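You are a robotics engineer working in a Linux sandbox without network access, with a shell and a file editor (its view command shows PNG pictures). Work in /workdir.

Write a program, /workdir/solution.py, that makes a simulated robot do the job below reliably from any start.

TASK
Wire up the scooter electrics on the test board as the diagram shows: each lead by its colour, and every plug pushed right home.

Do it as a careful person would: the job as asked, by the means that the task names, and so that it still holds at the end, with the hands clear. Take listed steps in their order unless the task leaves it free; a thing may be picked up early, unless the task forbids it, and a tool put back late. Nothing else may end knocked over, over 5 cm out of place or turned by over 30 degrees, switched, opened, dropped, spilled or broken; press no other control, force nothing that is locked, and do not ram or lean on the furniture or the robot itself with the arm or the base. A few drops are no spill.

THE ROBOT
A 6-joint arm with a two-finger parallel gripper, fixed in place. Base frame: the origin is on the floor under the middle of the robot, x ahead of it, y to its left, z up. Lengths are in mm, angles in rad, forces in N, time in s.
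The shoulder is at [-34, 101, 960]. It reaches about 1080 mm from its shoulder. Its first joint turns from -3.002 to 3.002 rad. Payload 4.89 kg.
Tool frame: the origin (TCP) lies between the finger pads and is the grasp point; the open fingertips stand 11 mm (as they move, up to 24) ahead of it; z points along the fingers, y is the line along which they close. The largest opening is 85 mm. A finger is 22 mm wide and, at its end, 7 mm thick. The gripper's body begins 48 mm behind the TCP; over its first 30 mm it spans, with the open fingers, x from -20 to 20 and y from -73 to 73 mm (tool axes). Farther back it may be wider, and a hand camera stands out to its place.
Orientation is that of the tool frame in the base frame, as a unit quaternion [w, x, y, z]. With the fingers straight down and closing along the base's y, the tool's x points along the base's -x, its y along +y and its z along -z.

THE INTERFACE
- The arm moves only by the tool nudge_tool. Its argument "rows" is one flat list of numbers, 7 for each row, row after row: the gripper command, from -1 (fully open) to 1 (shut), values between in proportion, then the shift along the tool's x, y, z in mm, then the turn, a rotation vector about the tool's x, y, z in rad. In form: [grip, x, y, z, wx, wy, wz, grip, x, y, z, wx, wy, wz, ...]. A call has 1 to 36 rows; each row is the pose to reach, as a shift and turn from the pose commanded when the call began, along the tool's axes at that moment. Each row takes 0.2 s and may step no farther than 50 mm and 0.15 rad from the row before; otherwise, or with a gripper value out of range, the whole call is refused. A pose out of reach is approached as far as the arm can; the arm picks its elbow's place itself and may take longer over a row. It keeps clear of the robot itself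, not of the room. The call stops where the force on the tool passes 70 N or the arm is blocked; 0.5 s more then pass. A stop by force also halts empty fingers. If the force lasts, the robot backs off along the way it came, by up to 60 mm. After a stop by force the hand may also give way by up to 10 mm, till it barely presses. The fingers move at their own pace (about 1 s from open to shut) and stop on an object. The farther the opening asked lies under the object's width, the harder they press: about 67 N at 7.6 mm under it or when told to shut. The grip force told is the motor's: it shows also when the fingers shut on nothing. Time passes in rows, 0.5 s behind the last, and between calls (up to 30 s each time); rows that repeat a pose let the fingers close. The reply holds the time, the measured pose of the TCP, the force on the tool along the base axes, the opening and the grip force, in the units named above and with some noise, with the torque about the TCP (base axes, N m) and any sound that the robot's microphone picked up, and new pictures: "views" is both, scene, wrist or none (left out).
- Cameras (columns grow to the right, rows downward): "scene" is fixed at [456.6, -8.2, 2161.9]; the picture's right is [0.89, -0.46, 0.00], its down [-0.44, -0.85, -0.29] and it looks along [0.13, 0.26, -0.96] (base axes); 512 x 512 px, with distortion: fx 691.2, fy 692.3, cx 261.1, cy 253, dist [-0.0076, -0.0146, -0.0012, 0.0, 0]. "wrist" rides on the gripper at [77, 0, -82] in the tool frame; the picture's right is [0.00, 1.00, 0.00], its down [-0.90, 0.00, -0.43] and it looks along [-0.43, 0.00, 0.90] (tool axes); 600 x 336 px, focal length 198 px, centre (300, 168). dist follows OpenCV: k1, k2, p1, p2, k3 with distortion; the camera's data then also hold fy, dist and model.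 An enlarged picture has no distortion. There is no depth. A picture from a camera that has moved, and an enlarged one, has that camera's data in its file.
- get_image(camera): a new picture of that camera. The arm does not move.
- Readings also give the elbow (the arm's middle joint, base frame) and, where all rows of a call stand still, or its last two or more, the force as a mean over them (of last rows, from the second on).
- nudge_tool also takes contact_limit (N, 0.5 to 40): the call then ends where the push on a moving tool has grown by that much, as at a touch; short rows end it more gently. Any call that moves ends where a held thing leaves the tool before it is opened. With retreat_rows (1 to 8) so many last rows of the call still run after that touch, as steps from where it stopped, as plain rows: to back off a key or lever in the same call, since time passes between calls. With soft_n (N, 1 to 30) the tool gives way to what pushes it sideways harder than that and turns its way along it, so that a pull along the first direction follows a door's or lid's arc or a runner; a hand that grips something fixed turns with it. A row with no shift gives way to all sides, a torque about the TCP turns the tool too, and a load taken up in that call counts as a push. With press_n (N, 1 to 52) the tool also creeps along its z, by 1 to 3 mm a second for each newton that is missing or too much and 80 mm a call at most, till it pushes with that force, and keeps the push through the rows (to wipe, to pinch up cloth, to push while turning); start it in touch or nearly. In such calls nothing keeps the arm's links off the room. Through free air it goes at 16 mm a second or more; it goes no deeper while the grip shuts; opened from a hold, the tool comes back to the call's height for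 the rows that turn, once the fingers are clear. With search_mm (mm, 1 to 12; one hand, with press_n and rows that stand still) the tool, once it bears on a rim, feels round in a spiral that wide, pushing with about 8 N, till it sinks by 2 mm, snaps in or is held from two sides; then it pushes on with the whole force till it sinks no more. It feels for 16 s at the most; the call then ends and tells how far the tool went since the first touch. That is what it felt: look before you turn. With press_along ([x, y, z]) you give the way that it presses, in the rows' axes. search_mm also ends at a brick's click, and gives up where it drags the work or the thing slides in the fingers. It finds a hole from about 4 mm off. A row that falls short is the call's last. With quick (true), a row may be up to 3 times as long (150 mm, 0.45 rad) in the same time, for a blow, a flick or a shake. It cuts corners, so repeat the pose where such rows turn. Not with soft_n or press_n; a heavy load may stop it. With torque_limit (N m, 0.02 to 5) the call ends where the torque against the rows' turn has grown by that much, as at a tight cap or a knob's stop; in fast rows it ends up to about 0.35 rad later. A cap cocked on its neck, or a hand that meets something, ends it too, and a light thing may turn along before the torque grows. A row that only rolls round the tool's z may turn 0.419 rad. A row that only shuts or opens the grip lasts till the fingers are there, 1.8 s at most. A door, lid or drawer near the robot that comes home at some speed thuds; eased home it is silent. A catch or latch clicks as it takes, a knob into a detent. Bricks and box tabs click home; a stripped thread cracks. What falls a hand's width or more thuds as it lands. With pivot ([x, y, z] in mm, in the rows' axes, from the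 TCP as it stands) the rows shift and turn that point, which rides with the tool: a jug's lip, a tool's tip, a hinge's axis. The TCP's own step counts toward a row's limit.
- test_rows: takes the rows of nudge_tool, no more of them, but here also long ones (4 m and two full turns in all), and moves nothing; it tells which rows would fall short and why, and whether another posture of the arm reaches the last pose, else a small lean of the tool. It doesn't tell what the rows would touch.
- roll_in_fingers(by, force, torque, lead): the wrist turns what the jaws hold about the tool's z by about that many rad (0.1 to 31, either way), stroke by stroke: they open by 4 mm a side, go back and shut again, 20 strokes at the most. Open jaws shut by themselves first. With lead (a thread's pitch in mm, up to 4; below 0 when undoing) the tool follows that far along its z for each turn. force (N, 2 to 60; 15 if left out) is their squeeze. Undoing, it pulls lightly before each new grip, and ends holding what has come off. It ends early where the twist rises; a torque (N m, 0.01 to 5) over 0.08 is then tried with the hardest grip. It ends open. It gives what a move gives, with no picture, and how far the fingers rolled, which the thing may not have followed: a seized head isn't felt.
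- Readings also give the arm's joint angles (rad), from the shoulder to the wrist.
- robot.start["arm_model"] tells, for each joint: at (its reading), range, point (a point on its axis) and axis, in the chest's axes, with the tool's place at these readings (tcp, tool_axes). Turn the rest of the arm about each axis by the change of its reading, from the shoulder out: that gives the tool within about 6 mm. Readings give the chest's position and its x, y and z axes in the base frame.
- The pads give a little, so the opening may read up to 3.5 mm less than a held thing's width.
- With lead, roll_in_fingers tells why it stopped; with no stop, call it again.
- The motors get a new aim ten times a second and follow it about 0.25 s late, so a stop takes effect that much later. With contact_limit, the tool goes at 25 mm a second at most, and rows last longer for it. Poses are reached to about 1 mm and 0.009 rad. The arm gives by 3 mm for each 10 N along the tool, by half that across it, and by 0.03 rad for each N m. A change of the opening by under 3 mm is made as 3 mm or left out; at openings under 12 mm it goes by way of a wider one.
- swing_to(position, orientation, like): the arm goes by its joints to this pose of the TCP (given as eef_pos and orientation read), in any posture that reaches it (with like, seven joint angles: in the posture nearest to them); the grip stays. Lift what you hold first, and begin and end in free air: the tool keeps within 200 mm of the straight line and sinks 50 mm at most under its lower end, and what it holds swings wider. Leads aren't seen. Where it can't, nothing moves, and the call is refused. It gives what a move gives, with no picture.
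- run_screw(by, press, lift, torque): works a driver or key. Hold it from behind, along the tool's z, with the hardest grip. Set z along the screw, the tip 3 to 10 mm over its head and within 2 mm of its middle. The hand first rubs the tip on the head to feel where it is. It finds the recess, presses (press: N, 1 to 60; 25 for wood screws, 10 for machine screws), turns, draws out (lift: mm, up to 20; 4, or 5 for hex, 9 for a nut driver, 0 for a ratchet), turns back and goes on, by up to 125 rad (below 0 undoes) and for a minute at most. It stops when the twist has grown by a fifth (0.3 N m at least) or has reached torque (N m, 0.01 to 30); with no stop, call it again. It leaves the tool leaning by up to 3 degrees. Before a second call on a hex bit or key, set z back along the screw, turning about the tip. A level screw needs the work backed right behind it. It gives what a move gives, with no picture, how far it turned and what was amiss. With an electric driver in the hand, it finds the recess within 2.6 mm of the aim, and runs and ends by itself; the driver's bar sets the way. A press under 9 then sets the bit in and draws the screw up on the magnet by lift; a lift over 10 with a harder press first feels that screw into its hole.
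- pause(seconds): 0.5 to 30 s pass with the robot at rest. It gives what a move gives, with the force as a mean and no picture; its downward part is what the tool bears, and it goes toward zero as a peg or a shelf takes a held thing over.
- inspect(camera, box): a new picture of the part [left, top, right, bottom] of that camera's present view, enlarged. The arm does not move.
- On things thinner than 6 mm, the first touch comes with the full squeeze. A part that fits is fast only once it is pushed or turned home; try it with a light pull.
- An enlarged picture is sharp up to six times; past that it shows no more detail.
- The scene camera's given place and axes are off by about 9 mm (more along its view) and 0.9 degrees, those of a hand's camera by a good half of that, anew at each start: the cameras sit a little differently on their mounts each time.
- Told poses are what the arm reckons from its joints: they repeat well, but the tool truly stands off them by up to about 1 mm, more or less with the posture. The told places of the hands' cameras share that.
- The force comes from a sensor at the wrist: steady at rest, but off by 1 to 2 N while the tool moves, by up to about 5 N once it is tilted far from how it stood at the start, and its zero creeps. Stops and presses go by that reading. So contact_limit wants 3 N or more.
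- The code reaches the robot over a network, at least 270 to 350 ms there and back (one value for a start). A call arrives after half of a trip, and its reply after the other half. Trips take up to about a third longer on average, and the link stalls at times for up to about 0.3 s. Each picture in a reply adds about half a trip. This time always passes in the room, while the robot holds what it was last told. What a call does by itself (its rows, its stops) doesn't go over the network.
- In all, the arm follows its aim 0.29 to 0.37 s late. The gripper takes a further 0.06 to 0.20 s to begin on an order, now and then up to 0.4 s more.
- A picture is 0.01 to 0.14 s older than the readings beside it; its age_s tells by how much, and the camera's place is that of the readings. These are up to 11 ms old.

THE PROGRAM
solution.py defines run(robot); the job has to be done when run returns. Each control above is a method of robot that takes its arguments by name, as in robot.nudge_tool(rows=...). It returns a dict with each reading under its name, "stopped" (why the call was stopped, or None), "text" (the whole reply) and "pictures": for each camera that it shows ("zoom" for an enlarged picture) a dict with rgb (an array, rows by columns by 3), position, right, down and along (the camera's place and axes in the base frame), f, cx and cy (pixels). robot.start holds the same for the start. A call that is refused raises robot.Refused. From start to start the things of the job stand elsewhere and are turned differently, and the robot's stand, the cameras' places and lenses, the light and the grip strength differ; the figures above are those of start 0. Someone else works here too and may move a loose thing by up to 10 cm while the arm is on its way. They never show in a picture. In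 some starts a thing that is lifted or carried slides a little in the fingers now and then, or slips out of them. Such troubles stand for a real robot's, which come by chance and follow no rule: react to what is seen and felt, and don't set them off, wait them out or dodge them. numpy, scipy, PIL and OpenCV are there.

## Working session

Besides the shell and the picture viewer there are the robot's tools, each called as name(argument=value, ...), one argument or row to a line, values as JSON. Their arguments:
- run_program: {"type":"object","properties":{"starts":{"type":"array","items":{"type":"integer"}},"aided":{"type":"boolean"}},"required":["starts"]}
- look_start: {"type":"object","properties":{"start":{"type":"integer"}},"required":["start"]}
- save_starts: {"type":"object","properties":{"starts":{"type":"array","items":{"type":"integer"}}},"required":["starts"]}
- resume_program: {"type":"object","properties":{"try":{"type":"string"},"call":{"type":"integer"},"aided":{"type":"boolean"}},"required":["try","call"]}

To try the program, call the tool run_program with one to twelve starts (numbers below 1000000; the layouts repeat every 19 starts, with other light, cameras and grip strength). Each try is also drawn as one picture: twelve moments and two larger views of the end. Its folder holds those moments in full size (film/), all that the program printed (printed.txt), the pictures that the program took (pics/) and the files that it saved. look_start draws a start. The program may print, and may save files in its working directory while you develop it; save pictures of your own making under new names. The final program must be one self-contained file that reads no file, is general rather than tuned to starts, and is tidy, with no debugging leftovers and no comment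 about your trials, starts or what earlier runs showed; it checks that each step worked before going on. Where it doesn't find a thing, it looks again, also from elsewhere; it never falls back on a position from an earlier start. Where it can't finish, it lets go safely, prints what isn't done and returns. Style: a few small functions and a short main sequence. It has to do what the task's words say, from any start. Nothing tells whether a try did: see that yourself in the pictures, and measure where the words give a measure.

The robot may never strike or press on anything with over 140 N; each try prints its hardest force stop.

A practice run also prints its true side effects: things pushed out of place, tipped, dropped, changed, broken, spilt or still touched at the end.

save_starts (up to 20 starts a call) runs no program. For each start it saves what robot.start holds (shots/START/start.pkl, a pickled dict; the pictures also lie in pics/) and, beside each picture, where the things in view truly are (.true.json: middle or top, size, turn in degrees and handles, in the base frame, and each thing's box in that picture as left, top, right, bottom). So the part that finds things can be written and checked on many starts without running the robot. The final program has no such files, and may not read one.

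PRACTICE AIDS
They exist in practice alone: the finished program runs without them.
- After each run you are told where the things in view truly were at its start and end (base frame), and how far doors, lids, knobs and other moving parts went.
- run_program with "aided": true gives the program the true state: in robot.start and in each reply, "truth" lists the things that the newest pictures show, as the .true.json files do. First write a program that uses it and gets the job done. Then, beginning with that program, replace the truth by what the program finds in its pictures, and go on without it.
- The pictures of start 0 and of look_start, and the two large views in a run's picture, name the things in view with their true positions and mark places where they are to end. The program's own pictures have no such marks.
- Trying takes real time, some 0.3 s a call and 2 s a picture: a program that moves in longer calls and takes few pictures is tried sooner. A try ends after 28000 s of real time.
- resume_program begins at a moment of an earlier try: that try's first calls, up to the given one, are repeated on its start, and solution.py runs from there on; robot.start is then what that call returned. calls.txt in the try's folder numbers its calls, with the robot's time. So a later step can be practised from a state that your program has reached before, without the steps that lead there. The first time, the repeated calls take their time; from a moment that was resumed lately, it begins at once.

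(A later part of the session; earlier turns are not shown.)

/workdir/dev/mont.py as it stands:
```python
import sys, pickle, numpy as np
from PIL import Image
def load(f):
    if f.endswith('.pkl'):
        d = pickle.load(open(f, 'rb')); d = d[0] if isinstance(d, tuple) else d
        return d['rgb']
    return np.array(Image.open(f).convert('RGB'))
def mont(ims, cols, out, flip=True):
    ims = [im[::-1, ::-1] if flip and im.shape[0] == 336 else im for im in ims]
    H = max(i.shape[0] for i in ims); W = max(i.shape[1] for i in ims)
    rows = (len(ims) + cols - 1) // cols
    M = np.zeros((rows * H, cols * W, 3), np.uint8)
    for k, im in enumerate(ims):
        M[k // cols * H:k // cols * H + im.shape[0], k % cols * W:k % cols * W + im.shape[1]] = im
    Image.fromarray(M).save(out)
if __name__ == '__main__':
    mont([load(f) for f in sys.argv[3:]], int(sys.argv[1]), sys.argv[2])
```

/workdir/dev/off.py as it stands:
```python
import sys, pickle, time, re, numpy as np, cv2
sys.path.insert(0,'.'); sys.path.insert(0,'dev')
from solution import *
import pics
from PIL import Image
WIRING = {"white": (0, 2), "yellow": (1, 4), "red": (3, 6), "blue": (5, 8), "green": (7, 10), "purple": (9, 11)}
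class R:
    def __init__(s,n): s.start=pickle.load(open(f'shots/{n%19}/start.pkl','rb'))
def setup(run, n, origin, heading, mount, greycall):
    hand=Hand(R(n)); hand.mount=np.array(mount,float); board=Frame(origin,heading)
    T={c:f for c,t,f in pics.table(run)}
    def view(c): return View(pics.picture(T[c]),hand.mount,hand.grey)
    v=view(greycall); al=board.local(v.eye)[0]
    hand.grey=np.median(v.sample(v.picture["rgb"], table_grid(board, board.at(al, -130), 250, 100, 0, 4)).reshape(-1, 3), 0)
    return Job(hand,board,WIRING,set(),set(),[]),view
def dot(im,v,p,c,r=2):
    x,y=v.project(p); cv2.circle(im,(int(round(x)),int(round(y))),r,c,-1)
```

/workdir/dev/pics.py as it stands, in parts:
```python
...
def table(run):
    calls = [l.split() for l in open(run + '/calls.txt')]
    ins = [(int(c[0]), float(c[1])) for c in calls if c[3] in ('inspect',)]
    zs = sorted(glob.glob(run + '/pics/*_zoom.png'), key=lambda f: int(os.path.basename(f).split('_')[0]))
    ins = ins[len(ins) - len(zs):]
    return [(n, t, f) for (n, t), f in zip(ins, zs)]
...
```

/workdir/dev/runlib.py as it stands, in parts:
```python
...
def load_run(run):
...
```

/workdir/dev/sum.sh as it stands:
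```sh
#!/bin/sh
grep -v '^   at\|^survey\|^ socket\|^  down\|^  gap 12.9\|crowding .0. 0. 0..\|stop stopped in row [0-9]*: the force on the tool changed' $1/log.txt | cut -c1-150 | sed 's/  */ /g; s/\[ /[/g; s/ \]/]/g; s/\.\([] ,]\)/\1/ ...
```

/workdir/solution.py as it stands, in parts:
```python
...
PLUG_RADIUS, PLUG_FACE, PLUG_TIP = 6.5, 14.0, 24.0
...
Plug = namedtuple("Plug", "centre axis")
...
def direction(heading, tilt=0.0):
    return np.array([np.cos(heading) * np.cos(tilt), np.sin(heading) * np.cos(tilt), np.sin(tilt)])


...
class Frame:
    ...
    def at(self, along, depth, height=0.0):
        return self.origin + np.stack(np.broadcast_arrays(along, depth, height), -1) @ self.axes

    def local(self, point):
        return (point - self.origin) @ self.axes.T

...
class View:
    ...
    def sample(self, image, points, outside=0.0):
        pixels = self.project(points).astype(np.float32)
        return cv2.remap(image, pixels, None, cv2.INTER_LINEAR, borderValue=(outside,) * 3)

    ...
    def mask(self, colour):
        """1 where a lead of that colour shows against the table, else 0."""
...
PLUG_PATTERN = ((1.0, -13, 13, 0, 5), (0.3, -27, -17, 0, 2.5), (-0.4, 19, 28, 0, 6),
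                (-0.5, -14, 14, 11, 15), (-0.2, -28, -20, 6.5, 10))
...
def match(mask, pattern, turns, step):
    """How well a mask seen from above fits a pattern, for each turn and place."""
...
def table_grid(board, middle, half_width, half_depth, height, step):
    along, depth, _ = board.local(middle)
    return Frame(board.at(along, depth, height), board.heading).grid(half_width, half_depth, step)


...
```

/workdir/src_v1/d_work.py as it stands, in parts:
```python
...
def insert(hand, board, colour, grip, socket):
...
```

run_program(
  starts=[8,10,3,4,5,7,11,12,14,15,16,17],
)

```text
start 8: the program ran to its end; ended at 607 s after 287 calls; force stops 0; side effects: none; picture: runs/014_start8/film.png
truly, at the start (base frame, mm): yellow lead middle [403.0, 422.0, 743.0]; yellow plug middle [440.0, 513.0, 746.0], turned -44.0 degrees; yellow plug middle [492.0, 463.0, 746.0], turned -44.0 degrees; red lead middle [456.0, 337.0, 743.0]; red plug middle [521.0, 411.0, 746.0], turned -62.0 degrees; red plug middle [554.0, 348.0, 746.0], turned -62.0 degrees; white lead middle [557.0, 278.0, 743.0]; white plug middle [637.0, 336.0, 746.0], turned -75.0 degrees; white plug middle [655.0, 267.0, 746.0], turned -75.0 degrees; purple lead middle [759.0, 147.0, 743.0]; purple plug middle [752.0, 245.0, 746.0], turned -17.0 degrees; purple plug middle [821.0, 223.0, 746.0], turned -17.0 degrees; blue lead middle [639.0, 113.0, 742.0]; blue plug middle [704.0, 187.0, 746.0], turned -62.0 degrees; blue plug middle [737.0, 124.0, 747.0], turned -63.0 degrees; green lead middle [854.0, 10.0, 743.0]
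truly, at the end (base frame, mm): yellow lead middle [590.0, 395.0, 766.0]; yellow plug middle [575.0, 518.0, 782.0], turned -45.0 degrees; yellow plug middle [712.0, 380.0, 782.0], turned -46.0 degrees; red lead middle [690.0, 294.0, 764.0]; red plug middle [677.0, 416.0, 782.0], turned -45.0 degrees; red plug middle [811.0, 281.0, 781.0], turned -46.0 degrees; white lead middle [499.0, 474.0, 764.0]; white plug middle [507.0, 585.0, 782.0], turned -45.0 degrees; white plug middle [610.0, 483.0, 782.0], turned -45.0 degrees; purple lead middle [914.0, 61.0, 765.0]; purple plug middle [917.0, 174.0, 782.0], turned -44.0 degrees; purple plug middle [1027.0, 65.0, 782.0], turned -44.0 degrees; blue lead middle [759.0, 224.0, 768.0]; blue plug middle [748.0, 345.0, 782.0], turned -44.0 degrees; blue plug middle [882.0, 211.0, 782.0], turned -45.0 degrees; green lead middle [854.0, 127.0, 766.0]
The purple lead: the lead lies under another.
The purple lead: the lead lies under another.
The white lead: the lead lies under another.
The white lead: the lead lies under another.
All six leads are plugged in.

start 10: the program ran to its end; ended at 628 s after 292 calls; force stops 0; side effects: none; picture: runs/014_start10/film.png
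truly, at the start (base frame, mm): yellow lead middle [157.0, 441.0, 743.0]; yellow plug middle [176.0, 538.0, 746.0], turned -33.0 degrees; yellow plug middle [236.0, 499.0, 746.0], turned -33.0 degrees; red lead middle [284.0, 274.0, 743.0]; red plug middle [352.0, 346.0, 746.0], turned -65.0 degrees; red plug middle [382.0, 281.0, 746.0], turned -65.0 degrees; white lead middle [378.0, 305.0, 743.0]; white plug middle [423.0, 394.0, 746.0], turned -48.0 degrees; white plug middle [471.0, 340.0, 746.0], turned -48.0 degrees; purple lead middle [488.0, 187.0, 743.0]; purple plug middle [501.0, 284.0, 746.0], turned -29.0 degrees; purple plug middle [564.0, 249.0, 746.0], turned -29.0 degrees; blue lead middle [497.0, 94.0, 743.0]; blue plug middle [575.0, 153.0, 746.0], turned -74.0 degrees; blue plug middle [595.0, 84.0, 746.0], turned -74.0 degrees; green lead middle [726.0, -84.0, 743.0]
truly, at the end (base frame, mm): yellow lead middle [378.0, 395.0, 767.0]; yellow plug middle [362.0, 518.0, 782.0], turned -45.0 degrees; yellow plug middle [500.0, 380.0, 782.0], turned -45.0 degrees; red lead middle [478.0, 294.0, 764.0]; red plug middle [465.0, 416.0, 782.0], turned -45.0 degrees; red plug middle [599.0, 281.0, 782.0], turned -45.0 degrees; white lead middle [287.0, 474.0, 764.0]; white plug middle [295.0, 585.0, 782.0], turned -46.0 degrees; white plug middle [398.0, 483.0, 782.0], turned -45.0 degrees; purple lead middle [701.0, 62.0, 765.0]; purple plug middle [705.0, 175.0, 782.0], turned -45.0 degrees; purple plug middle [815.0, 66.0, 782.0], turned -45.0 degrees; blue lead middle [548.0, 223.0, 766.0]; blue plug middle [536.0, 345.0, 782.0], turned -44.0 degrees; blue plug middle [670.0, 211.0, 782.0], turned -45.0 degrees; green lead middle [641.0, 127.0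, 764.0]
The purple lead: the lead lies under another.
The purple lead: the lead lies under another.
The white lead: the lead lies under another.
The white lead: the lead lies under another.
All six leads are plugged in.

start 3: the program ran to its end; ended at 620 s after 288 calls; force stops 0; side effects: none; picture: runs/014_start3/film.png
truly, at the start (base frame, mm): yellow lead middle [251.0, 320.0, 743.0]; yellow plug middle [332.0, 376.0, 746.0], turned -77.0 degrees; yellow plug middle [349.0, 306.0, 746.0], turned -77.0 degrees; red lead middle [417.0, 230.0, 743.0]; red plug middle [439.0, 326.0, 746.0], turned -35.0 degrees; red plug middle [499.0, 286.0, 746.0], turned -35.0 degrees; white lead middle [502.0, 97.0, 743.0]; white plug middle [552.0, 182.0, 746.0], turned -52.0 degrees; white plug middle [597.0, 125.0, 746.0], turned -52.0 degrees; purple lead middle [608.0, 39.0, 743.0]; purple plug middle [656.0, 125.0, 746.0], turned -51.0 degrees; purple plug middle [702.0, 69.0, 746.0], turned -51.0 degrees; blue lead middle [697.0, -113.0, 743.0]; blue plug middle [726.0, -19.0, 746.0], turned -38.0 degrees; blue plug middle [782.0, -64.0, 746.0], turned -38.0 degrees; green lead middle [788.0, -199.0, 743.0]
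truly, at the end (base frame, mm): yellow lead middle [520.0, 253.0, 766.0]; yellow plug middle [504.0, 377.0, 782.0], turned -45.0 degrees; yellow plug middle [642.0, 239.0, 782.0], turned -45.0 degrees; red lead middle [619.0, 152.0, 764.0]; red plug middle [606.0, 274.0, 782.0], turned -45.0 degrees; red plug middle [741.0, 140.0, 782.0], turned -46.0 degrees; white lead middle [427.0, 334.0, 764.0]; white plug middle [437.0, 444.0, 782.0], turned -46.0 degrees; white plug middle [539.0, 341.0, 782.0], turned -45.0 degrees; purple lead middle [842.0, -74.0, 761.0]; purple plug middle [847.0, 34.0, 782.0], turned -45.0 degrees; purple plug middle [957.0, -76.0, 782.0], turned -45.0 degrees; blue lead middle [689.0, 81.0, 768.0]; blue plug middle [677.0, 203.0, 782.0], turned -44.0 degrees; blue plug middle [811.0, 69.0, 782.0], turned -45.0 degrees; green lead middle [783.0, -14.0, 765.0]
The purple lead: the lead lies under another.
The purple lead: the lead lies under another.
The white lead: the lead lies under another.
The white lead: the lead lies under another.
All six leads are plugged in.

start 4: the program ran to its end; ended at 880 s after 497 calls; force stops 0; side effects: none; picture: runs/014_start4/film.png
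truly, at the start (base frame, mm): yellow lead middle [416.0, 409.0, 743.0]; yellow plug middle [430.0, 506.0, 746.0], turned -29.0 degrees; yellow plug middle [492.0, 471.0, 746.0], turned -29.0 degrees; red lead middle [523.0, 375.0, 743.0]; red plug middle [564.0, 465.0, 746.0], turned -46.0 degrees; red plug middle [614.0, 413.0, 746.0], turned -46.0 degrees; white lead middle [611.0, 260.0, 743.0]; white plug middle [659.0, 346.0, 746.0], turned -50.0 degrees; white plug middle [705.0, 291.0, 746.0], turned -50.0 degrees; purple lead middle [715.0, 166.0, 743.0]; purple plug middle [750.0, 258.0, 746.0], turned -42.0 degrees; purple plug middle [803.0, 210.0, 746.0], turned -42.0 degrees; blue lead middle [651.0, 114.0, 742.0]; blue plug middle [724.0, 179.0, 747.0], turned -69.0 degrees; blue plug middle [749.0, 113.0, 746.0], turned -69.0 degrees; green lead middle [874.0, 12.0, 743.0]
truly, at the end (base frame, mm): yellow lead middle [590.0, 395.0, 766.0]; yellow plug middle [575.0, 518.0, 782.0], turned -45.0 degrees; yellow plug middle [712.0, 380.0, 782.0], turned -46.0 degrees; red lead middle [690.0, 294.0, 764.0]; red plug middle [677.0, 416.0, 782.0], turned -45.0 degrees; red plug middle [811.0, 281.0, 782.0], turned -45.0 degrees; white lead middle [499.0, 474.0, 764.0]; white plug middle [507.0, 585.0, 782.0], turned -45.0 degrees; white plug middle [610.0, 483.0, 782.0], turned -45.0 degrees; purple lead middle [1095.0, -11.0, 745.0]; purple plug middle [988.0, 4.0, 747.0], turned -82.0 degrees; purple plug middle [1035.0, -14.0, 747.0], turned -131.0 degrees; blue lead middle [760.0, 223.0, 766.0]; blue plug middle [748.0, 345.0, 782.0], turned -44.0 degrees; blue plug middle [882.0, 211.0, 782.0], turned -45.0 degrees; green lead middle [854.0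, 126.0, 767.0]
The purple lead: the lead lies under another.
The purple lead: the lead lies under another.
The purple lead: the fingers cannot get at the plug.
The purple lead: the fingers cannot get at the plug.
The purple lead: the cord's middle is not free.
The purple lead: the fingers cannot get at the plug.
The purple lead: the fingers cannot get at the plug.
The purple lead: the fingers shut to 12.7 mm.
The purple lead: the fingers cannot get at the plug.
The purple lead: the fingers cannot get at the plug.
The purple lead: the cord is out of the hand's reach.
The purple lead: the fingers cannot get at the plug.
The purple lead: the fingers cannot get at the plug.
The white lead: the lead lies under another.
The white lead: the lead lies under another.
The purple lead: the fingers cannot get at the plug.
The purple lead: the fingers cannot get at the plug.
The purple lead: the cord is out of the hand's reach.
The purple lead: the fingers cannot get at the plug.
The purple lead: the fingers cannot get at the plug.
The purple lead: the cord's middle is not free.
The purple lead: the fingers cannot get at the plug.
The purple lead: the fingers cannot get at the plug.
The purple lead: the fingers cannot get at the plug.
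The purple lead: the fingers cannot get at the plug.
The purple lead: the fingers shut to 13.2 mm.
The purple lead: the fingers cannot get at the plug.
The purple lead: the fingers cannot get at the plug.
The purple lead: the fingers cannot get at the plug.
The purple lead: the fingers cannot get at the plug.
The purple lead: the cord's middle is not free.
The purple lead: the fingers cannot get at the plug.
The purple lead: the fingers cannot get at the plug.
The purple lead: the cord's middle is not free.
The purple lead: the fingers cannot get at the plug.
The purple lead: the fingers cannot get at the plug.
The purple lead: the fingers shut to 12.7 mm.
The purple lead: the fingers cannot get at the plug.
The purple lead: the fingers cannot get at the plug.
The purple lead: the fingers shut to 12.7 mm.
The purple lead: the fingers cannot get at the plug.
The purple lead: the fingers cannot get at the plug.
Not plugged in at both ends: purple.

start 5: the program ran to its end; ended at 779 s after 381 calls; force stops 0; side effects: none; picture: runs/014_start5/film.png
truly, at the start (base frame, mm): yellow lead middle [289.0, 332.0, 742.0]; yellow plug middle [387.0, 344.0, 746.0], turned -62.0 degrees; red lead middle [471.0, 266.0, 743.0]; red plug middle [488.0, 363.0, 746.0], turned -32.0 degrees; red plug middle [550.0, 326.0, 746.0], turned -32.0 degrees; white lead middle [536.0, 211.0, 743.0]; white plug middle [604.0, 282.0, 746.0], turned -65.0 degrees; white plug middle [634.0, 217.0, 746.0], turned -65.0 degrees; purple lead middle [617.0, 130.0, 743.0]; purple plug middle [686.0, 200.0, 746.0], turned -66.0 degrees; purple plug middle [715.0, 134.0, 746.0], turned -66.0 degrees; blue lead middle [671.0, -5.0, 743.0]; blue plug middle [751.0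, 53.0, 746.0], turned -75.0 degrees; blue plug middle [769.0, -17.0, 746.0], turned -75.0 degrees; green lead middle [791.0, -133.0, 743.0]; green plug middle [867.0, -70.0, 746.0], turned -72.0 degrees
truly, at the end (base frame, mm): yellow lead middle [555.0, 289.0, 766.0]; yellow plug middle [539.0, 412.0, 782.0], turned -45.0 degrees; yellow plug middle [677.0, 274.0, 782.0], turned -45.0 degrees; red lead middle [655.0, 187.0, 764.0]; red plug middle [642.0, 309.0, 782.0], turned -45.0 degrees; red plug middle [776.0, 175.0, 782.0], turned -45.0 degrees; white lead middle [464.0, 367.0, 765.0]; white plug middle [472.0, 479.0, 782.0], turned -45.0 degrees; white plug middle [575.0, 377.0, 782.0], turned -45.0 degrees; purple lead middle [878.0, -44.0, 763.0]; purple plug middle [882.0, 69.0, 781.0], turned -45.0 degrees; purple plug middle [991.0, -41.0, 781.0], turned -44.0 degrees; blue lead middle [742.0, 110.0, 789.0]; blue plug middle [713.0, 238.0, 782.0], turned -43.0 degrees; blue plug middle [847.0, 104.0, 781.0], turned -41.0 degrees; green lead middle [819.0, 19.0, 767.0]
The purple lead: the lead lies under another.
The purple lead: the lead lies under another.
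The white lead: the lead lies under another.
The white lead: the lead lies under another.
The blue lead: the plug is not where it was seen.
The blue lead: the plug is not where it was seen.
The blue lead: the cord caught on something.
The blue lead: the plug is not where it was seen.
The blue lead: the plug is not where it was seen.
All six leads are plugged in.

start 7: the program ran to its end; ended at 627 s after 286 calls; force stops 0; side effects: none; picture: runs/014_start7/film.png
truly, at the start (base frame, mm): yellow lead middle [275.0, 519.0, 743.0]; yellow plug middle [304.0, 613.0, 746.0], turned -39.0 degrees; yellow plug middle [360.0, 568.0, 746.0], turned -39.0 degrees; red lead middle [307.0, 407.0, 743.0]; red plug middle [379.0, 474.0, 746.0], turned -69.0 degrees; red plug middle [405.0, 407.0, 746.0], turned -69.0 degrees; white lead middle [459.0, 327.0, 743.0]; white plug middle [496.0, 419.0, 746.0], turned -43.0 degrees; white plug middle [548.0, 370.0, 746.0], turned -43.0 degrees; purple lead middle [545.0, 226.0, 743.0]; purple plug middle [579.0, 319.0, 746.0], turned -41.0 degrees; purple plug middle [633.0, 271.0, 746.0], turned -41.0 degrees; blue lead middle [602.0, 107.0, 743.0]; blue plug middle [624.0, 203.0, 746.0], turned -34.0 degrees; blue plug middle [683.0, 163.0, 746.0], turned -34.0 degrees; green lead middle [770.0, 46.0, 743.0]
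truly, at the end (base frame, mm): yellow lead middle [449.0, 466.0, 766.0]; yellow plug middle [433.0, 589.0, 782.0], turned -45.0 degrees; yellow plug middle [571.0, 451.0, 782.0], turned -46.0 degrees; red lead middle [548.0, 364.0, 763.0]; red plug middle [536.0, 486.0, 782.0], turned -45.0 degrees; red plug middle [670.0, 352.0, 781.0], turned -46.0 degrees; white lead middle [357.0, 544.0, 765.0]; white plug middle [366.0, 656.0, 782.0], turned -46.0 degrees; white plug middle [468.0, 554.0, 782.0], turned -45.0 degrees; purple lead middle [772.0, 132.0, 766.0]; purple plug middle [776.0, 246.0, 782.0], turned -45.0 degrees; purple plug middle [886.0, 136.0, 782.0], turned -45.0 degrees; blue lead middle [619.0, 294.0, 766.0]; blue plug middle [607.0, 415.0, 782.0], turned -44.0 degrees; blue plug middle [741.0, 281.0, 782.0], turned -45.0 degrees; green lead middle [712.0, 197.0, 766.0]
The purple lead: the lead lies under another.
The purple lead: the lead lies under another.
The white lead: the lead lies under another.
The white lead: the lead lies under another.
All six leads are plugged in.

start 11: the program ran to its end; ended at 782 s after 373 calls; force stops 0; side effects: none; picture: runs/014_start11/film.png
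truly, at the start (base frame, mm): yellow lead middle [279.0, 485.0, 743.0]; yellow plug middle [330.0, 569.0, 746.0], turned -53.0 degrees; yellow plug middle [374.0, 512.0, 746.0], turned -53.0 degrees; red lead middle [411.0, 242.0, 743.0]; red plug middle [395.0, 340.0, 746.0], turned -12.0 degrees; red plug middle [465.0, 324.0, 746.0], turned -12.0 degrees; white lead middle [518.0, 181.0, 743.0]; white plug middle [506.0, 279.0, 746.0], turned -14.0 degrees; white plug middle [576.0, 261.0, 746.0], turned -14.0 degrees; purple lead middle [626.0, 129.0, 743.0]; purple plug middle [648.0, 225.0, 746.0], turned -34.0 degrees; purple plug middle [707.0, 185.0, 746.0], turned -34.0 degrees; blue lead middle [710.0, 29.0, 743.0]; blue plug middle [740.0, 123.0, 746.0], turned -39.0 degrees; blue plug middle [796.0, 77.0, 746.0], turned -39.0 degrees; green lead middle [817.0, -62.0, 743.0]
truly, at the end (base frame, mm): yellow lead middle [484.0, 359.0, 766.0]; yellow plug middle [469.0, 483.0, 782.0], turned -45.0 degrees; yellow plug middle [606.0, 345.0, 782.0], turned -45.0 degrees; red lead middle [584.0, 258.0, 764.0]; red plug middle [571.0, 380.0, 782.0], turned -45.0 degrees; red plug middle [705.0, 246.0, 782.0], turned -45.0 degrees; white lead middle [393.0, 438.0, 765.0]; white plug middle [401.0, 550.0, 782.0], turned -45.0 degrees; white plug middle [504.0, 447.0, 782.0], turned -45.0 degrees; purple lead middle [807.0, 26.0, 763.0]; purple plug middle [812.0, 140.0, 782.0], turned -45.0 degrees; purple plug middle [921.0, 30.0, 781.0], turned -44.0 degrees; blue lead middle [677.0, 184.0, 782.0]; blue plug middle [642.0, 309.0, 782.0], turned -44.0 degrees; blue plug middle [776.0, 175.0, 782.0], turned 133.0 degrees; green lead middle [751.0, 90.0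, 761.0]
The purple lead: the lead lies under another.
The purple lead: the lead lies under another.
The white lead: the lead lies under another.
The white lead: the lead lies under another.
The blue lead: the plug is not where it was seen.
The blue lead: the plug is not where it was seen.
The blue lead: the fingers cannot get at the plug.
The blue lead: the fingers cannot get at the plug.
All six leads are plugged in.

start 12: the program ran to its end; ended at 639 s after 300 calls; force stops 0; side effects: none; picture: runs/014_start12/film.png
truly, at the start (base frame, mm): yellow lead middle [323.0, 438.0, 743.0]; yellow plug middle [329.0, 537.0, 746.0], turned -25.0 degrees; yellow plug middle [395.0, 507.0, 746.0], turned -25.0 degrees; red lead middle [443.0, 404.0, 743.0]; red plug middle [482.0, 495.0, 746.0], turned -45.0 degrees; red plug middle [533.0, 444.0, 746.0], turned -45.0 degrees; white lead middle [516.0, 294.0, 743.0]; white plug middle [556.0, 384.0, 746.0], turned -46.0 degrees; white plug middle [607.0, 332.0, 746.0], turned -46.0 degrees; purple lead middle [591.0, 187.0, 743.0]; purple plug middle [638.0, 274.0, 746.0], turned -50.0 degrees; purple plug middle [685.0, 219.0, 746.0], turned -50.0 degrees; blue lead middle [673.0, 94.0, 743.0]; blue plug middle [710.0, 186.0, 746.0], turned -43.0 degrees; blue plug middle [762.0, 137.0, 746.0], turned -43.0 degrees; green lead middle [741.0, -24.0, 743.0]
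truly, at the end (base frame, mm): yellow lead middle [484.0, 430.0, 766.0]; yellow plug middle [468.0, 554.0, 782.0], turned -45.0 degrees; yellow plug middle [606.0, 416.0, 782.0], turned -46.0 degrees; red lead middle [584.0, 329.0, 764.0]; red plug middle [571.0, 451.0, 782.0], turned -45.0 degrees; red plug middle [705.0, 317.0, 782.0], turned -45.0 degrees; white lead middle [393.0, 509.0, 764.0]; white plug middle [401.0, 621.0, 782.0], turned -46.0 degrees; white plug middle [504.0, 518.0, 782.0], turned -45.0 degrees; purple lead middle [808.0, 96.0, 767.0]; purple plug middle [811.0, 210.0, 782.0], turned -45.0 degrees; purple plug middle [921.0, 101.0, 782.0], turned -45.0 degrees; blue lead middle [654.0, 259.0, 767.0]; blue plug middle [642.0, 380.0, 782.0], turned -45.0 degrees; blue plug middle [776.0, 246.0, 782.0], turned -45.0 degrees; green lead middle [747.0, 162.0, 768.0]
The purple lead: the lead lies under another.
The purple lead: the lead lies under another.
The white lead: the lead lies under another.
The white lead: the lead lies under another.
All six leads are plugged in.

start 14: the program ran to its end; ended at 600 s after 286 calls; force stops 0; side effects: none; picture: runs/014_start14/film.png
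truly, at the start (base frame, mm): yellow lead middle [325.0, 430.0, 743.0]; yellow plug middle [336.0, 528.0, 746.0], turned -27.0 degrees; yellow plug middle [399.0, 495.0, 746.0], turned -27.0 degrees; red lead middle [407.0, 316.0, 743.0]; red plug middle [422.0, 413.0, 746.0], turned -30.0 degrees; red plug middle [484.0, 377.0, 746.0], turned -30.0 degrees; white lead middle [499.0, 175.0, 743.0]; white plug middle [499.0, 274.0, 746.0], turned -21.0 degrees; white plug middle [566.0, 248.0, 746.0], turned -21.0 degrees; purple lead middle [577.0, 134.0, 743.0]; purple plug middle [639.0, 210.0, 746.0], turned -61.0 degrees; purple plug middle [674.0, 148.0, 746.0], turned -61.0 degrees; blue lead middle [695.0, 31.0, 743.0]; blue plug middle [712.0, 127.0, 746.0], turned -31.0 degrees; blue plug middle [774.0, 90.0, 746.0], turned -31.0 degrees; green lead middle [738.0, -94.0, 743.0]
truly, at the end (base frame, mm): yellow lead middle [485.0, 360.0, 764.0]; yellow plug middle [469.0, 483.0, 782.0], turned -45.0 degrees; yellow plug middle [606.0, 345.0, 782.0], turned -46.0 degrees; red lead middle [584.0, 258.0, 764.0]; red plug middle [571.0, 380.0, 782.0], turned -45.0 degrees; red plug middle [705.0, 246.0, 782.0], turned -45.0 degrees; white lead middle [391.0, 442.0, 762.0]; white plug middle [401.0, 550.0, 782.0], turned -45.0 degrees; white plug middle [504.0, 447.0, 782.0], turned -44.0 degrees; purple lead middle [807.0, 26.0, 767.0]; purple plug middle [812.0, 140.0, 782.0], turned -45.0 degrees; purple plug middle [921.0, 30.0, 783.0], turned -46.0 degrees; blue lead middle [654.0, 188.0, 767.0]; blue plug middle [642.0, 309.0, 782.0], turned -44.0 degrees; blue plug middle [776.0, 175.0, 782.0], turned -46.0 degrees; green lead middle [747.0, 91.0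, 767.0]
The purple lead: the lead lies under another.
The purple lead: the lead lies under another.
The white lead: the lead lies under another.
The white lead: the lead lies under another.
All six leads are plugged in.

start 15: the program ran to its end; ended at 628 s after 299 calls; force stops 0; side effects: none; picture: runs/014_start15/film.png
truly, at the start (base frame, mm): yellow lead middle [295.0, 447.0, 743.0]; yellow plug middle [340.0, 534.0, 746.0], turned -48.0 degrees; yellow plug middle [388.0, 481.0, 746.0], turned -48.0 degrees; red lead middle [371.0, 279.0, 743.0]; red plug middle [384.0, 377.0, 746.0], turned -29.0 degrees; red plug middle [447.0, 341.0, 746.0], turned -29.0 degrees; white lead middle [478.0, 175.0, 743.0]; white plug middle [524.0, 262.0, 746.0], turned -49.0 degrees; white plug middle [571.0, 208.0, 746.0], turned -49.0 degrees; purple lead middle [606.0, 149.0, 743.0]; purple plug middle [648.0, 238.0, 746.0], turned -47.0 degrees; purple plug middle [698.0, 186.0, 746.0], turned -47.0 degrees; blue lead middle [696.0, -7.0, 743.0]; blue plug middle [707.0, 91.0, 746.0], turned -28.0 degrees; blue plug middle [771.0, 57.0, 746.0], turned -28.0 degrees; green lead middle [776.0, -67.0, 743.0]
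truly, at the end (base frame, mm): yellow lead middle [484.0, 359.0, 765.0]; yellow plug middle [468.0, 483.0, 781.0], turned -46.0 degrees; yellow plug middle [606.0, 345.0, 782.0], turned -46.0 degrees; red lead middle [583.0, 259.0, 764.0]; red plug middle [571.0, 380.0, 782.0], turned -45.0 degrees; red plug middle [705.0, 246.0, 781.0], turned -46.0 degrees; white lead middle [393.0, 439.0, 763.0]; white plug middle [401.0, 550.0, 782.0], turned -45.0 degrees; white plug middle [504.0, 447.0, 782.0], turned -45.0 degrees; purple lead middle [808.0, 26.0, 765.0]; purple plug middle [811.0, 140.0, 781.0], turned -45.0 degrees; purple plug middle [921.0, 30.0, 782.0], turned -45.0 degrees; blue lead middle [654.0, 188.0, 766.0]; blue plug middle [642.0, 309.0, 782.0], turned -44.0 degrees; blue plug middle [776.0, 175.0, 782.0], turned -45.0 degrees; green lead middle [747.0, 91.0, 765.0]
The purple lead: the lead lies under another.
The purple lead: the lead lies under another.
The white lead: the lead lies under another.
The white lead: the lead lies under another.
All six leads are plugged in.

start 16: the program ran to its end; ended at 635 s after 300 calls; force stops 0; side effects: none; picture: runs/014_start16/film.png
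truly, at the start (base frame, mm): yellow lead middle [304.0, 411.0, 743.0]; yellow plug middle [299.0, 509.0, 746.0], turned -18.0 degrees; yellow plug middle [367.0, 486.0, 746.0], turned -18.0 degrees; red lead middle [390.0, 345.0, 743.0]; red plug middle [427.0, 437.0, 746.0], turned -44.0 degrees; red plug middle [479.0, 387.0, 746.0], turned -44.0 degrees; white lead middle [545.0, 213.0, 743.0]; white plug middle [577.0, 306.0, 746.0], turned -40.0 degrees; white plug middle [632.0, 260.0, 746.0], turned -40.0 degrees; purple lead middle [600.0, 222.0, 744.0]; purple plug middle [639.0, 312.0, 746.0], turned -45.0 degrees; purple plug middle [691.0, 261.0, 746.0], turned -45.0 degrees; blue lead middle [705.0, 115.0, 743.0]; blue plug middle [707.0, 214.0, 746.0], turned -23.0 degrees; blue plug middle [774.0, 186.0, 746.0], turned -23.0 degrees; green lead middle [744.0, 38.0, 743.0]
truly, at the end (base frame, mm): yellow lead middle [484.0, 430.0, 766.0]; yellow plug middle [469.0, 553.0, 782.0], turned -45.0 degrees; yellow plug middle [606.0, 416.0, 782.0], turned -46.0 degrees; red lead middle [584.0, 329.0, 764.0]; red plug middle [571.0, 451.0, 782.0], turned -44.0 degrees; red plug middle [705.0, 317.0, 782.0], turned -46.0 degrees; white lead middle [392.0, 510.0, 764.0]; white plug middle [401.0, 621.0, 782.0], turned -45.0 degrees; white plug middle [504.0, 518.0, 781.0], turned -45.0 degrees; purple lead middle [807.0, 97.0, 765.0]; purple plug middle [812.0, 210.0, 782.0], turned -45.0 degrees; purple plug middle [921.0, 101.0, 782.0], turned -45.0 degrees; blue lead middle [654.0, 259.0, 766.0]; blue plug middle [642.0, 380.0, 782.0], turned -44.0 degrees; blue plug middle [776.0, 246.0, 782.0], turned -45.0 degrees; green lead middle [748.0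, 162.0, 766.0]
The purple lead: the lead lies under another.
The purple lead: the lead lies under another.
The white lead: the lead lies under another.
The white lead: the lead lies under another.
All six leads are plugged in.

start 17: the program ran to its end; ended at 665 s after 316 calls; force stops 0; side effects: none; picture: runs/014_start17/film.png
truly, at the start (base frame, mm): yellow lead middle [349.0, 476.0, 743.0]; yellow plug middle [352.0, 574.0, 746.0], turned -24.0 degrees; yellow plug middle [418.0, 545.0, 746.0], turned -24.0 degrees; red lead middle [442.0, 342.0, 743.0]; red plug middle [468.0, 438.0, 746.0], turned -37.0 degrees; red plug middle [525.0, 395.0, 746.0], turned -37.0 degrees; white lead middle [523.0, 299.0, 743.0]; white plug middle [579.0, 380.0, 746.0], turned -56.0 degrees; white plug middle [619.0, 320.0, 746.0], turned -56.0 degrees; purple lead middle [658.0, 233.0, 743.0]; purple plug middle [712.0, 315.0, 746.0], turned -55.0 degrees; purple plug middle [754.0, 256.0, 746.0], turned -55.0 degrees; blue lead middle [778.0, 96.0, 743.0]; blue plug middle [818.0, 185.0, 746.0], turned -45.0 degrees; blue plug middle [869.0, 134.0, 746.0], turned -45.0 degrees; green lead middle [823.0, -51.0, 743.0]
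truly, at the end (base frame, mm): yellow lead middle [555.0, 430.0, 767.0]; yellow plug middle [539.0, 554.0, 782.0], turned -45.0 degrees; yellow plug middle [677.0, 416.0, 782.0], turned -46.0 degrees; red lead middle [654.0, 329.0, 766.0]; red plug middle [642.0, 451.0, 782.0], turned -45.0 degrees; red plug middle [776.0, 317.0, 782.0], turned -45.0 degrees; white lead middle [463.0, 510.0, 765.0]; white plug middle [472.0, 621.0, 782.0], turned -46.0 degrees; white plug middle [574.0, 518.0, 782.0], turned -45.0 degrees; purple lead middle [878.0, 96.0, 767.0]; purple plug middle [882.0, 211.0, 782.0], turned -45.0 degrees; purple plug middle [992.0, 101.0, 782.0], turned -45.0 degrees; blue lead middle [725.0, 258.0, 767.0]; blue plug middle [713.0, 380.0, 782.0], turned -44.0 degrees; blue plug middle [847.0, 246.0, 782.0], turned -45.0 degrees; green lead middle [818.0, 162.0, 767.0]
The purple lead: the lead lies under another.
The purple lead: the lead lies under another.
The purple lead: the fingers cannot get at the plug.
The purple lead: the fingers cannot get at the plug.
The purple lead: the fingers cannot get at the plug.
The white lead: the lead lies under another.
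The white lead: the lead lies under another.
All six leads are plugged in.
```

```bash
cd /workdir; for n in 5 11; do echo == $n; dev/sum.sh runs/014_start$n | sed 's/ gap 12.[0-9] |//g' | grep '^blue' | cut -c1-330; grep '^ socket [58]' runs/014_start$n/log.txt; done
```

```text
== 5
blue [5, 8] [([500, -115, -30]), ([562, -152, -30])] t 113.8 | plug [498.8 -117.9 5.5 -30.5 0] 1.0 | in hand [1.1 -0.2 0.3] [-0.5 -8.6] 0.79 | push 28 -1.3 snap  |
blue [8] [([538, -151, -80]), ([338, -40, 0])] t 151.7 | plug [537.2 -152 6.4 -83.1 -3.6] 1.0 | in hand [0.7 0.4 0.1] [-0.1 -7.5] 0.75 | push 28 2.0  | push 40 1.3  | push 52 -1.2  |
blue [8] [([406, -120, 80]), ([438, -126, -100]), ([542, -46, -40])] t 618.7 | FAILED the plug is not where it was seen |
blue [8] [([404, -120, 80]), ([438, -126, -100]), ([338, -18, 10])] t 626.5 | FAILED the plug is not where it was seen |
blue [8] [([338, -18, 10]), ([406, -120, 80]), ([438, -126, -100])] t 634.4 | spot [470 -100 6.5 -43 0] 0.23 | tow [348 -66 2] lag 50 turn -0.95 | FAILED the cord caught on something |
blue [8] [([414, -122, 80]), ([450, -127, 110])] t 656.2 | FAILED the plug is not where it was seen |
blue [8] [([414, -122, 80]), ([450, -127, 110]), ([530, -66, 150]), ([498, -98, -50])] t 664.0 | FAILED the plug is not where it was seen |
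blue [8] [([414, -122, 80]), ([450, -127, 110])] t 671.9 | spot [470 -120 6.5 -43 0] 0.23 | tow [464 -123 2] lag 51 turn -2.3 |
blue [8] [([502, -136, -40]), ([367, -43, -140]), ([391, -127, 40]), ([418, -154, -130])] t 709.1 | plug [501.2 -137.5 6 -41.6 -3.6] 1.0 | in hand [0.8 -0 0.2] [-0 -7.4] 0.83 | push 28 0.6  | push 40 -1.8 snap  |
 socket 5 [ 0.2  0.2 -0.1] [0.6 0.3] 1.0
 socket 8 [ 0.2 -3.7 -0.1] [0.6 2.6] 1.0
 socket 5 [ 0.9  0.1 -0.1] [ 1.9 -0.3] 1.0
 socket 8 [-0.2  0.1 -0.1] [0.1 1.1] 1.0
== 11
blue [5, 8] [([616, -67, 0]), ([544, -74, 0]), ([552, -198, -170]), ([616, -196, 170])] t 110.1 | plug [541.8 -76.5 6.6 5.1 -2.4] 1.0 | in hand [1.6 -0.1 0] [0.2 -0.9] 0.58 | push 28 0.0 snap  |
blue [8] [([542, -97, -60]), ([337, -38, 10]), ([362, -140, 50])] t 149.5 | plug [538.4 -100.4 6.6 -62.8 -3.5] 1.0 | in hand [0.4 2.1 0.3] [-0.5 -8.4] 0.75 | push 28 1.7  | push 40 0.7  | push 52 -2.4  |
blue [8] [([406, -121, 80]), ([343, -43, 30]), ([438, -127, -100]), ([542, -46, -40])] t 611.7 | FAILED the plug is not where it was seen |
blue [8] [([406, -121, 80]), ([343, -43, 30]), ([439, -127, -100])] t 619.6 | FAILED the plug is not where it was seen |
blue [8] [([406, -121, 80]), ([343, -37, 20]), ([457, -122, 120]), ([540, -50, -40])] t 627.5 | spot [470 -100 6.5 -43 0] 0.23 | tow [453 -125 2] lag 48 turn -2.24 |
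blue [8] [([518, -112, -70]), ([355, -25, 60]), ([440, -151, -20]), ([397, -61, -140]), ([434, -134, -140]), ([414, -109,  | crowding [10 0 12] | FAILED the fingers cannot get at the plug |
blue [8] [([518, -112, -70]), ([354, -24, 60]), ([440, -151, -20]), ([434, -134, -140]), ([397, -61, -140]), ([414, -109,  | crowding [10 0 12] | FAILED the fingers cannot get at the plug |
blue [8] [([518, -112, -70]), ([352, -24, 60]), ([439, -152, -20]), ([397, -61, -140]), ([433, -134, -140]), ([414, -109,  | spot [490 -120 6.5 -43 0] 0.18 | tow [472 -131 2] lag 51 turn 0.44 |
blue [8] [([508, -145, -90]), ([352, -25, 50]), ([412, -176, 130]), ([390, -70, -150]), ([475, -142, 80]), ([397, -124,  | plug [504.7 -146.9 7.3 -95 -7] 1.0 | in hand [0.4 0.4 0] [-0.3 2.1] 0.71 | push 28 1.3  | push 40 -3.6 snap  |
 socket 5 [ 0.4  0.3 -0.1] [ 0.7 -0.4] 1.0
 socket 8 [ 0.1 -4.2 -0.1] [-0.   1.9] 1.0
 socket 5 [ 0.6 -0.2 -0.1] [ 1.1 -0.2] 1.0
 socket 8 [ 0.1  0.2 -0.1] [0.4 0.5] 1.0
```

```bash
cd /workdir && S=0.7 python3 dev/pics.py runs/014_start11 3 tmp/m.png t605-660; grep -h 'push' runs/014_start*/log.txt | awk '{print $2, ($4=="snap"||$5=="snap"||$0~/snap/)?"snap":"none"}' | sort | uniq -c;  grep -A8 -m2 'in hand \[0.4 2.1' runs/014_start11/log.txt | cut -c1-160
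```

```text
8
     11 28 none
    133 28 snap
      3 40 none
      8 40 snap
      2 52 none
      1 52 snap
  in hand [0.4 2.1 0.3] [-0.5 -8.4] 0.75
   at [ 0.4 -5.9 -1.3] [ 0. -4. -1.]  12.8
    stop stopped in row 11: the force on the tool changed by as much as was asked; the commanded pose now lies on the row's line, as far along as the tool got
  push 28 1.7  
    stop stopped in row 10: the force on the tool changed by as much as was asked; the commanded pose now lies on the row's line, as far along as the tool got
  push 40 0.7  
  push 52 -2.4  
yellow [1, 4] [([ 10., -60., -10.]), ([-62., -50., -10.]), ([ -76., -162.,  170.]), ([  -4., -174.,  170.]), ([-68., -82., 160.])] t 194.0
  crowding [0. 0. 0.]
```

View /workdir/tmp/m.png

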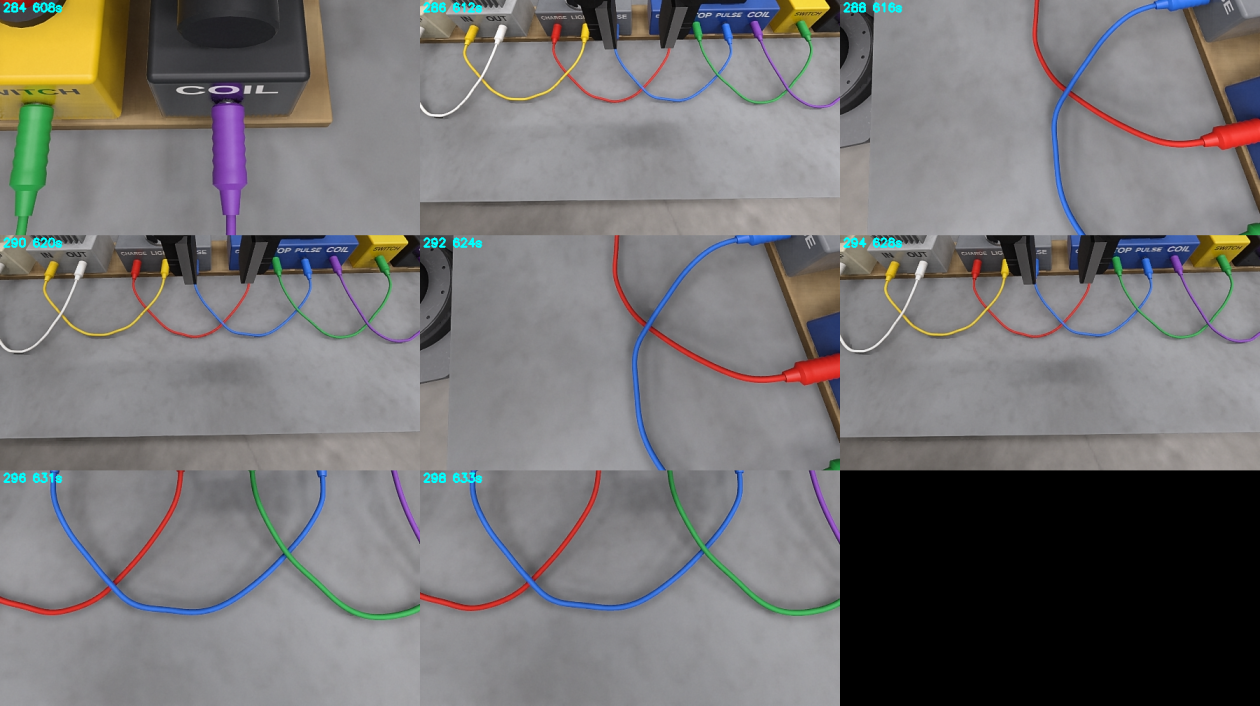

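```bash
cd /workdir && for n in 4 17; do echo == $n; dev/sum.sh runs/014_start$n | sed 's/ gap 12.[0-9] |//g' | grep '^purple' | cut -c1-250 | sed -n '3,9p'; done; python3 - <<'E'
import sys; sys.path.insert(0,'dev')
import pics, json
for n in (4,17):
    print(n,[(c,round(t),round(json.load(open(f[:-4]+'.json'))['f']/198.3,1)) for c,t,f in pics.table(f'runs/014_start{n}') if 345<t<440])
E
```

```text
== 4
purple [9, 11] [([402, -72, 10]), ([472, -78, 170])] t 340.3 | spot [717.5 -120 6.5 0 0] 0.16 | tow [428 -215 2] lag 161 turn 0.35 | stop chest axes: [[1.0, 0.0, 0.0], [0.0, 1.0, 0.0], [0.0, 0.0, 1.0]] | stop chest axes: [[1.0, 0.0, 0.0], [0.0, 1.0, 
purple [9, 11] [([738, -73, 120]), ([746, -96, 90]), ([834, -20, -70])] t 375.3 | FAILED the fingers cannot get at the plug |
purple [9, 11] [([739, -72, 120]), ([748, -94, 90]), ([834, -20, -70]), ([853, -86, -80])] t 380.0 | FAILED the fingers cannot get at the plug |
purple [9, 11] [([738, -73, 120]), ([748, -97, 100]), ([734, -88, 60]), ([834, -20, -70])] t 384.7 | FAILED the cord's middle is not free |
purple [9, 11] [([738, -73, 120]), ([748, -96, 90]), ([834, -20, -70]), ([853, -86, -80])] t 393.8 | FAILED the fingers cannot get at the plug |
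purple [9, 11] [([738, -73, 120]), ([746, -96, 90])] t 399.4 | FAILED the fingers cannot get at the plug |
purple [9, 11] [([738, -73, 120]), ([745, -96, 90]), ([834, -20, -70])] t 404.1 | spot [677.5 -120 6.5 85.9 0] 10.71 | tow [767 -92 2] lag 282 turn 1.5 | FAILED the fingers shut to 12.7 mm |
== 17
purple [9, 11] [([458, -70, -10]), ([387, -58, -10])] t 358.7 | spot [677.5 -100 6.5 0 0] 0.07 | tow [396 -210 2] lag 152 turn 0.17 |
purple [9, 11] [([608, -112, 20]), ([720, -116, 10])] t 398.7 | crowding [4 0 0] | FAILED the fingers cannot get at the plug |
purple [9, 11] [([608, -112, 20]), ([720, -116, 10])] t 405.1 | plug [719.6 -118.3 6.2 6.6 -2] 1.0 | in hand [0.8 0.2 0.1] [0 -0.8] 0.96 | push 28 -0.4 snap  |
purple [9] [([608, -112, 20])] t 440.1 | crowding [4 0 0] | FAILED the fingers cannot get at the plug |
purple [9] [([608, -114, 20])] t 446.5 | crowding [4 0 0] | FAILED the fingers cannot get at the plug |
purple [9] [([608, -112, 20])] t 452.7 | spot [680 -100 6.5 0 0] 0.25 | tow [629 -159 2] lag 52 turn -0.41 |
purple [9] [([656, -103, 30])] t 484.1 | plug [657.4 -106.4 6.3 31.7 -2.4] 1.0 | in hand [0.8 0.4 -0.1] [0.1 -0.8] 1.0 | push 28 -1.3 snap  |
4 [(165, 345, 2.5), (167, 347, 2.5), (176, 376, 1.5), (178, 378, 2.5), (180, 380, 1.5), (182, 383, 2.5), (184, 385, 1.5), (186, 389, 2.5), (188, 391, 2.5), (190, 394, 1.5), (192, 397, 2.5), (194, 400, 1.5), (196, 402, 2.5), (198, 404, 1.5), (200, 407, 2.5), (202, 409, 2.5), (209, 425, 1.5), (211, 428, 2.5), (213, 430, 1.5), (215, 433, 2.5), (217, 435, 1.5), (219, 438, 1.5)]
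17 [(159, 348, 1.5), (161, 351, 1.5), (163, 354, 1.5), (165, 356, 1.5), (167, 359, 1.5), (169, 363, 2.5), (171, 364, 2.5), (181, 399, 1.5), (183, 402, 2.5), (185, 406, 1.5), (187, 409, 2.5), (189, 411, 2.8), (194, 424, 4.2)]
```

```bash
cd /workdir && S=0.7 python3 dev/pics.py runs/014_start4 3 tmp/m.png 167 176 178 202 209 211; sed -n '167,177p' runs/014_start4/calls.txt | tr '\n' ';'; grep -h '  spot\|  tow' runs/014_start{8,3,2,9,5}/log.txt 2>/dev/null | tr -s ' ' | tr '\n' ';' | cut -c1-900
```

```text
6
167 347.0 s inspect;168 350.7 s nudge_tool;169 353.6 s nudge_tool;170 355.4 s nudge_tool;171 365.3 s nudge_tool;172 368.9 s nudge_tool;173 370.1 s nudge_tool;174 371.8 s nudge_tool;175 375.3 s nudge_tool;176 375.6 s inspect;177 377.7 s nudge_tool; spot [ 717.5 -120. 6.5 0. 0. ] 0.16; tow [ 516. -193. 2.] lag 150 turn -0.7; spot [ 40. -120. 6.5 0. 0. ] 0.09; tow [ 223. -247. 2.] lag 151 turn 0.52; spot [ 737.5 -100. 6.5 0. 0. ] 0.2; tow [ 408. -233. 2.] lag 168 turn -0.17; spot [ 20. -100. 6.5 0. 0. ] 0.13; tow [ 260. -251. 2.] lag 170 turn 1.22; spot [ 717.5 -100. 6.5 0. 0. ] 0.15; tow [ 324. -207. 2.] lag 153 turn 0.52; spot [ 40. -120. 6.5 0. 0. ] 0.09; tow [ 210. -207. 2.] lag 150 turn 0.52; spot [ 470. -100. 6.5 -43. 0. ] 0.23; tow [348. -66. 2.] lag 50 turn -0.95; spot [ 470. -120. 6.5 -43. 0. ] 0.23; tow [ 464. -123. 2.] lag 51 turn -2.3;
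```

View /workdir/tmp/m.png

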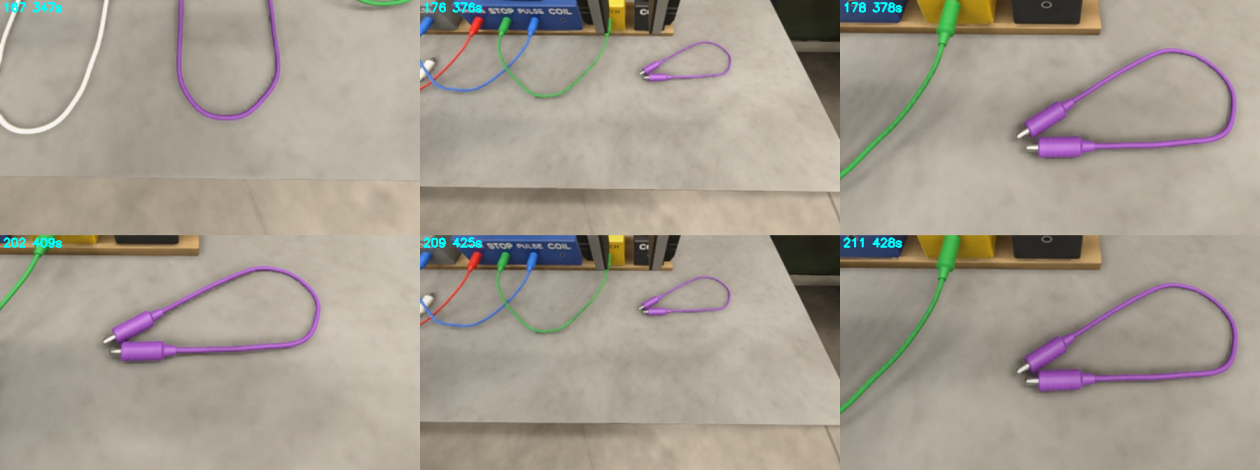

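```bash
cd /workdir && cat > dev/t13.py <<'E'
from runlib import *
import solution
PATS={'old':PLUG_PATTERN,
 'band':((1.0,-13,13,2.5,5.5),(0.3,-27,-17,0,2.5),(-0.4,19,28,0,6),(-0.5,-14,14,11,15),(-0.2,-28,-20,6.5,10)),
 'band2':((1.0,-13,13,3.5,6.1),(0.3,-27,-17,0,2.5),(-0.4,19,28,0,6),(-0.5,-14,14,11,15),(-0.2,-28,-20,6.5,10))}
def spots(view,colour,board,pat,step=1.5):
    grid = table_grid(board, board.at(board.local(view.eye)[0],-150), 330, 160, PLUG_RADIUS, step)
    depth, turns = board.local(grid)[..., 1], np.radians(np.arange(0, 360, 10))
    scores = match(view.sample(view.mask(colour), grid) * (depth < 0), pat, turns, step)
    best, out = scores.max(0), []
    while best.max() > 0.4 and len(out)<4:
        r,c = np.unravel_index(best.argmax(), best.shape); s=best.max()
        plug = Plug(grid[r,c], direction(board.heading - np.pi / 2 + turns[scores[:, r, c].argmax()]))
        offset = grid - plug.centre
        best[(np.abs(offset @ plug.axis) < 32) & (np.abs(np.cross(offset, plug.axis)[..., 2]) < 11)] = 0
        if -250<depth[r,c]<-16: out.append(s)
    return out+[0]*4
res={k:([],[]) for k in PATS}
for run in sys.argv[1:]:
    job,view,T,txt=load_run(run); b=job.board; seen=set()
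    for l in txt.splitlines():
        m=re.match(r'(\w+) \[([\d, ]+)\] .* t ([\d.]+)',l)
        if m and (m[1],m[2]) not in seen:
            seen.add((m[1],m[2])); n=len(m[2].split(',')); c=max(c for c,tt,f in T if tt<=float(m[3])+0.7); v=view(c)
            for k,p in PATS.items():
                s=spots(v,m[1],b,p); res[k][0].append((round(float(s[n-1]),2),run[14:],m[1][0],c)); res[k][1].append((round(float(s[n]),2),run[14:],m[1][0],c))
for k,(t,f) in res.items():
    print(k,'true',[' '.join(map(str,x)) for x in sorted(t)[:7]]); print(k,'false',[' '.join(map(str,x)) for x in sorted(f)[::-1][:7]])
E
time python3 dev/t13.py runs/014_*
```

```text
old true ['0.72 17 p 159', '0.75 3 p 160', '0.88 4 p 159', '0.9 7 w 210', '0.92 10 y 92', '0.94 11 p 160', '0.96 17 w 240']
old false ['0.93 3 y 92', '0.89 16 r 41', '0.89 14 r 41', '0.88 5 y 95', '0.88 16 b 58', '0.88 11 b 73', '0.87 8 r 24']
band true ['0.81 3 p 160', '0.82 7 w 210', '0.82 8 w 211', '0.84 4 p 159', '0.85 17 p 159', '0.87 17 w 240', '0.88 15 p 165']
band false ['0.79 16 r 41', '0.78 3 y 92', '0.78 15 b 78', '0.78 11 y 108', '0.77 7 b 75', '0.77 17 p 159', '0.77 16 b 75']
band2 true ['0.71 7 w 210', '0.76 3 w 212', '0.76 4 p 159', '0.76 8 w 211', '0.77 17 w 240', '0.81 5 w 220', '0.84 15 p 165']
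band2 false ['0.77 7 b 58', '0.77 3 y 92', '0.77 17 p 159', '0.77 16 b 58', '0.76 8 b 77', '0.76 7 r 24', '0.76 5 r 41']
real	2m34.805s
user	2m28.441s
sys	0m3.266s
```

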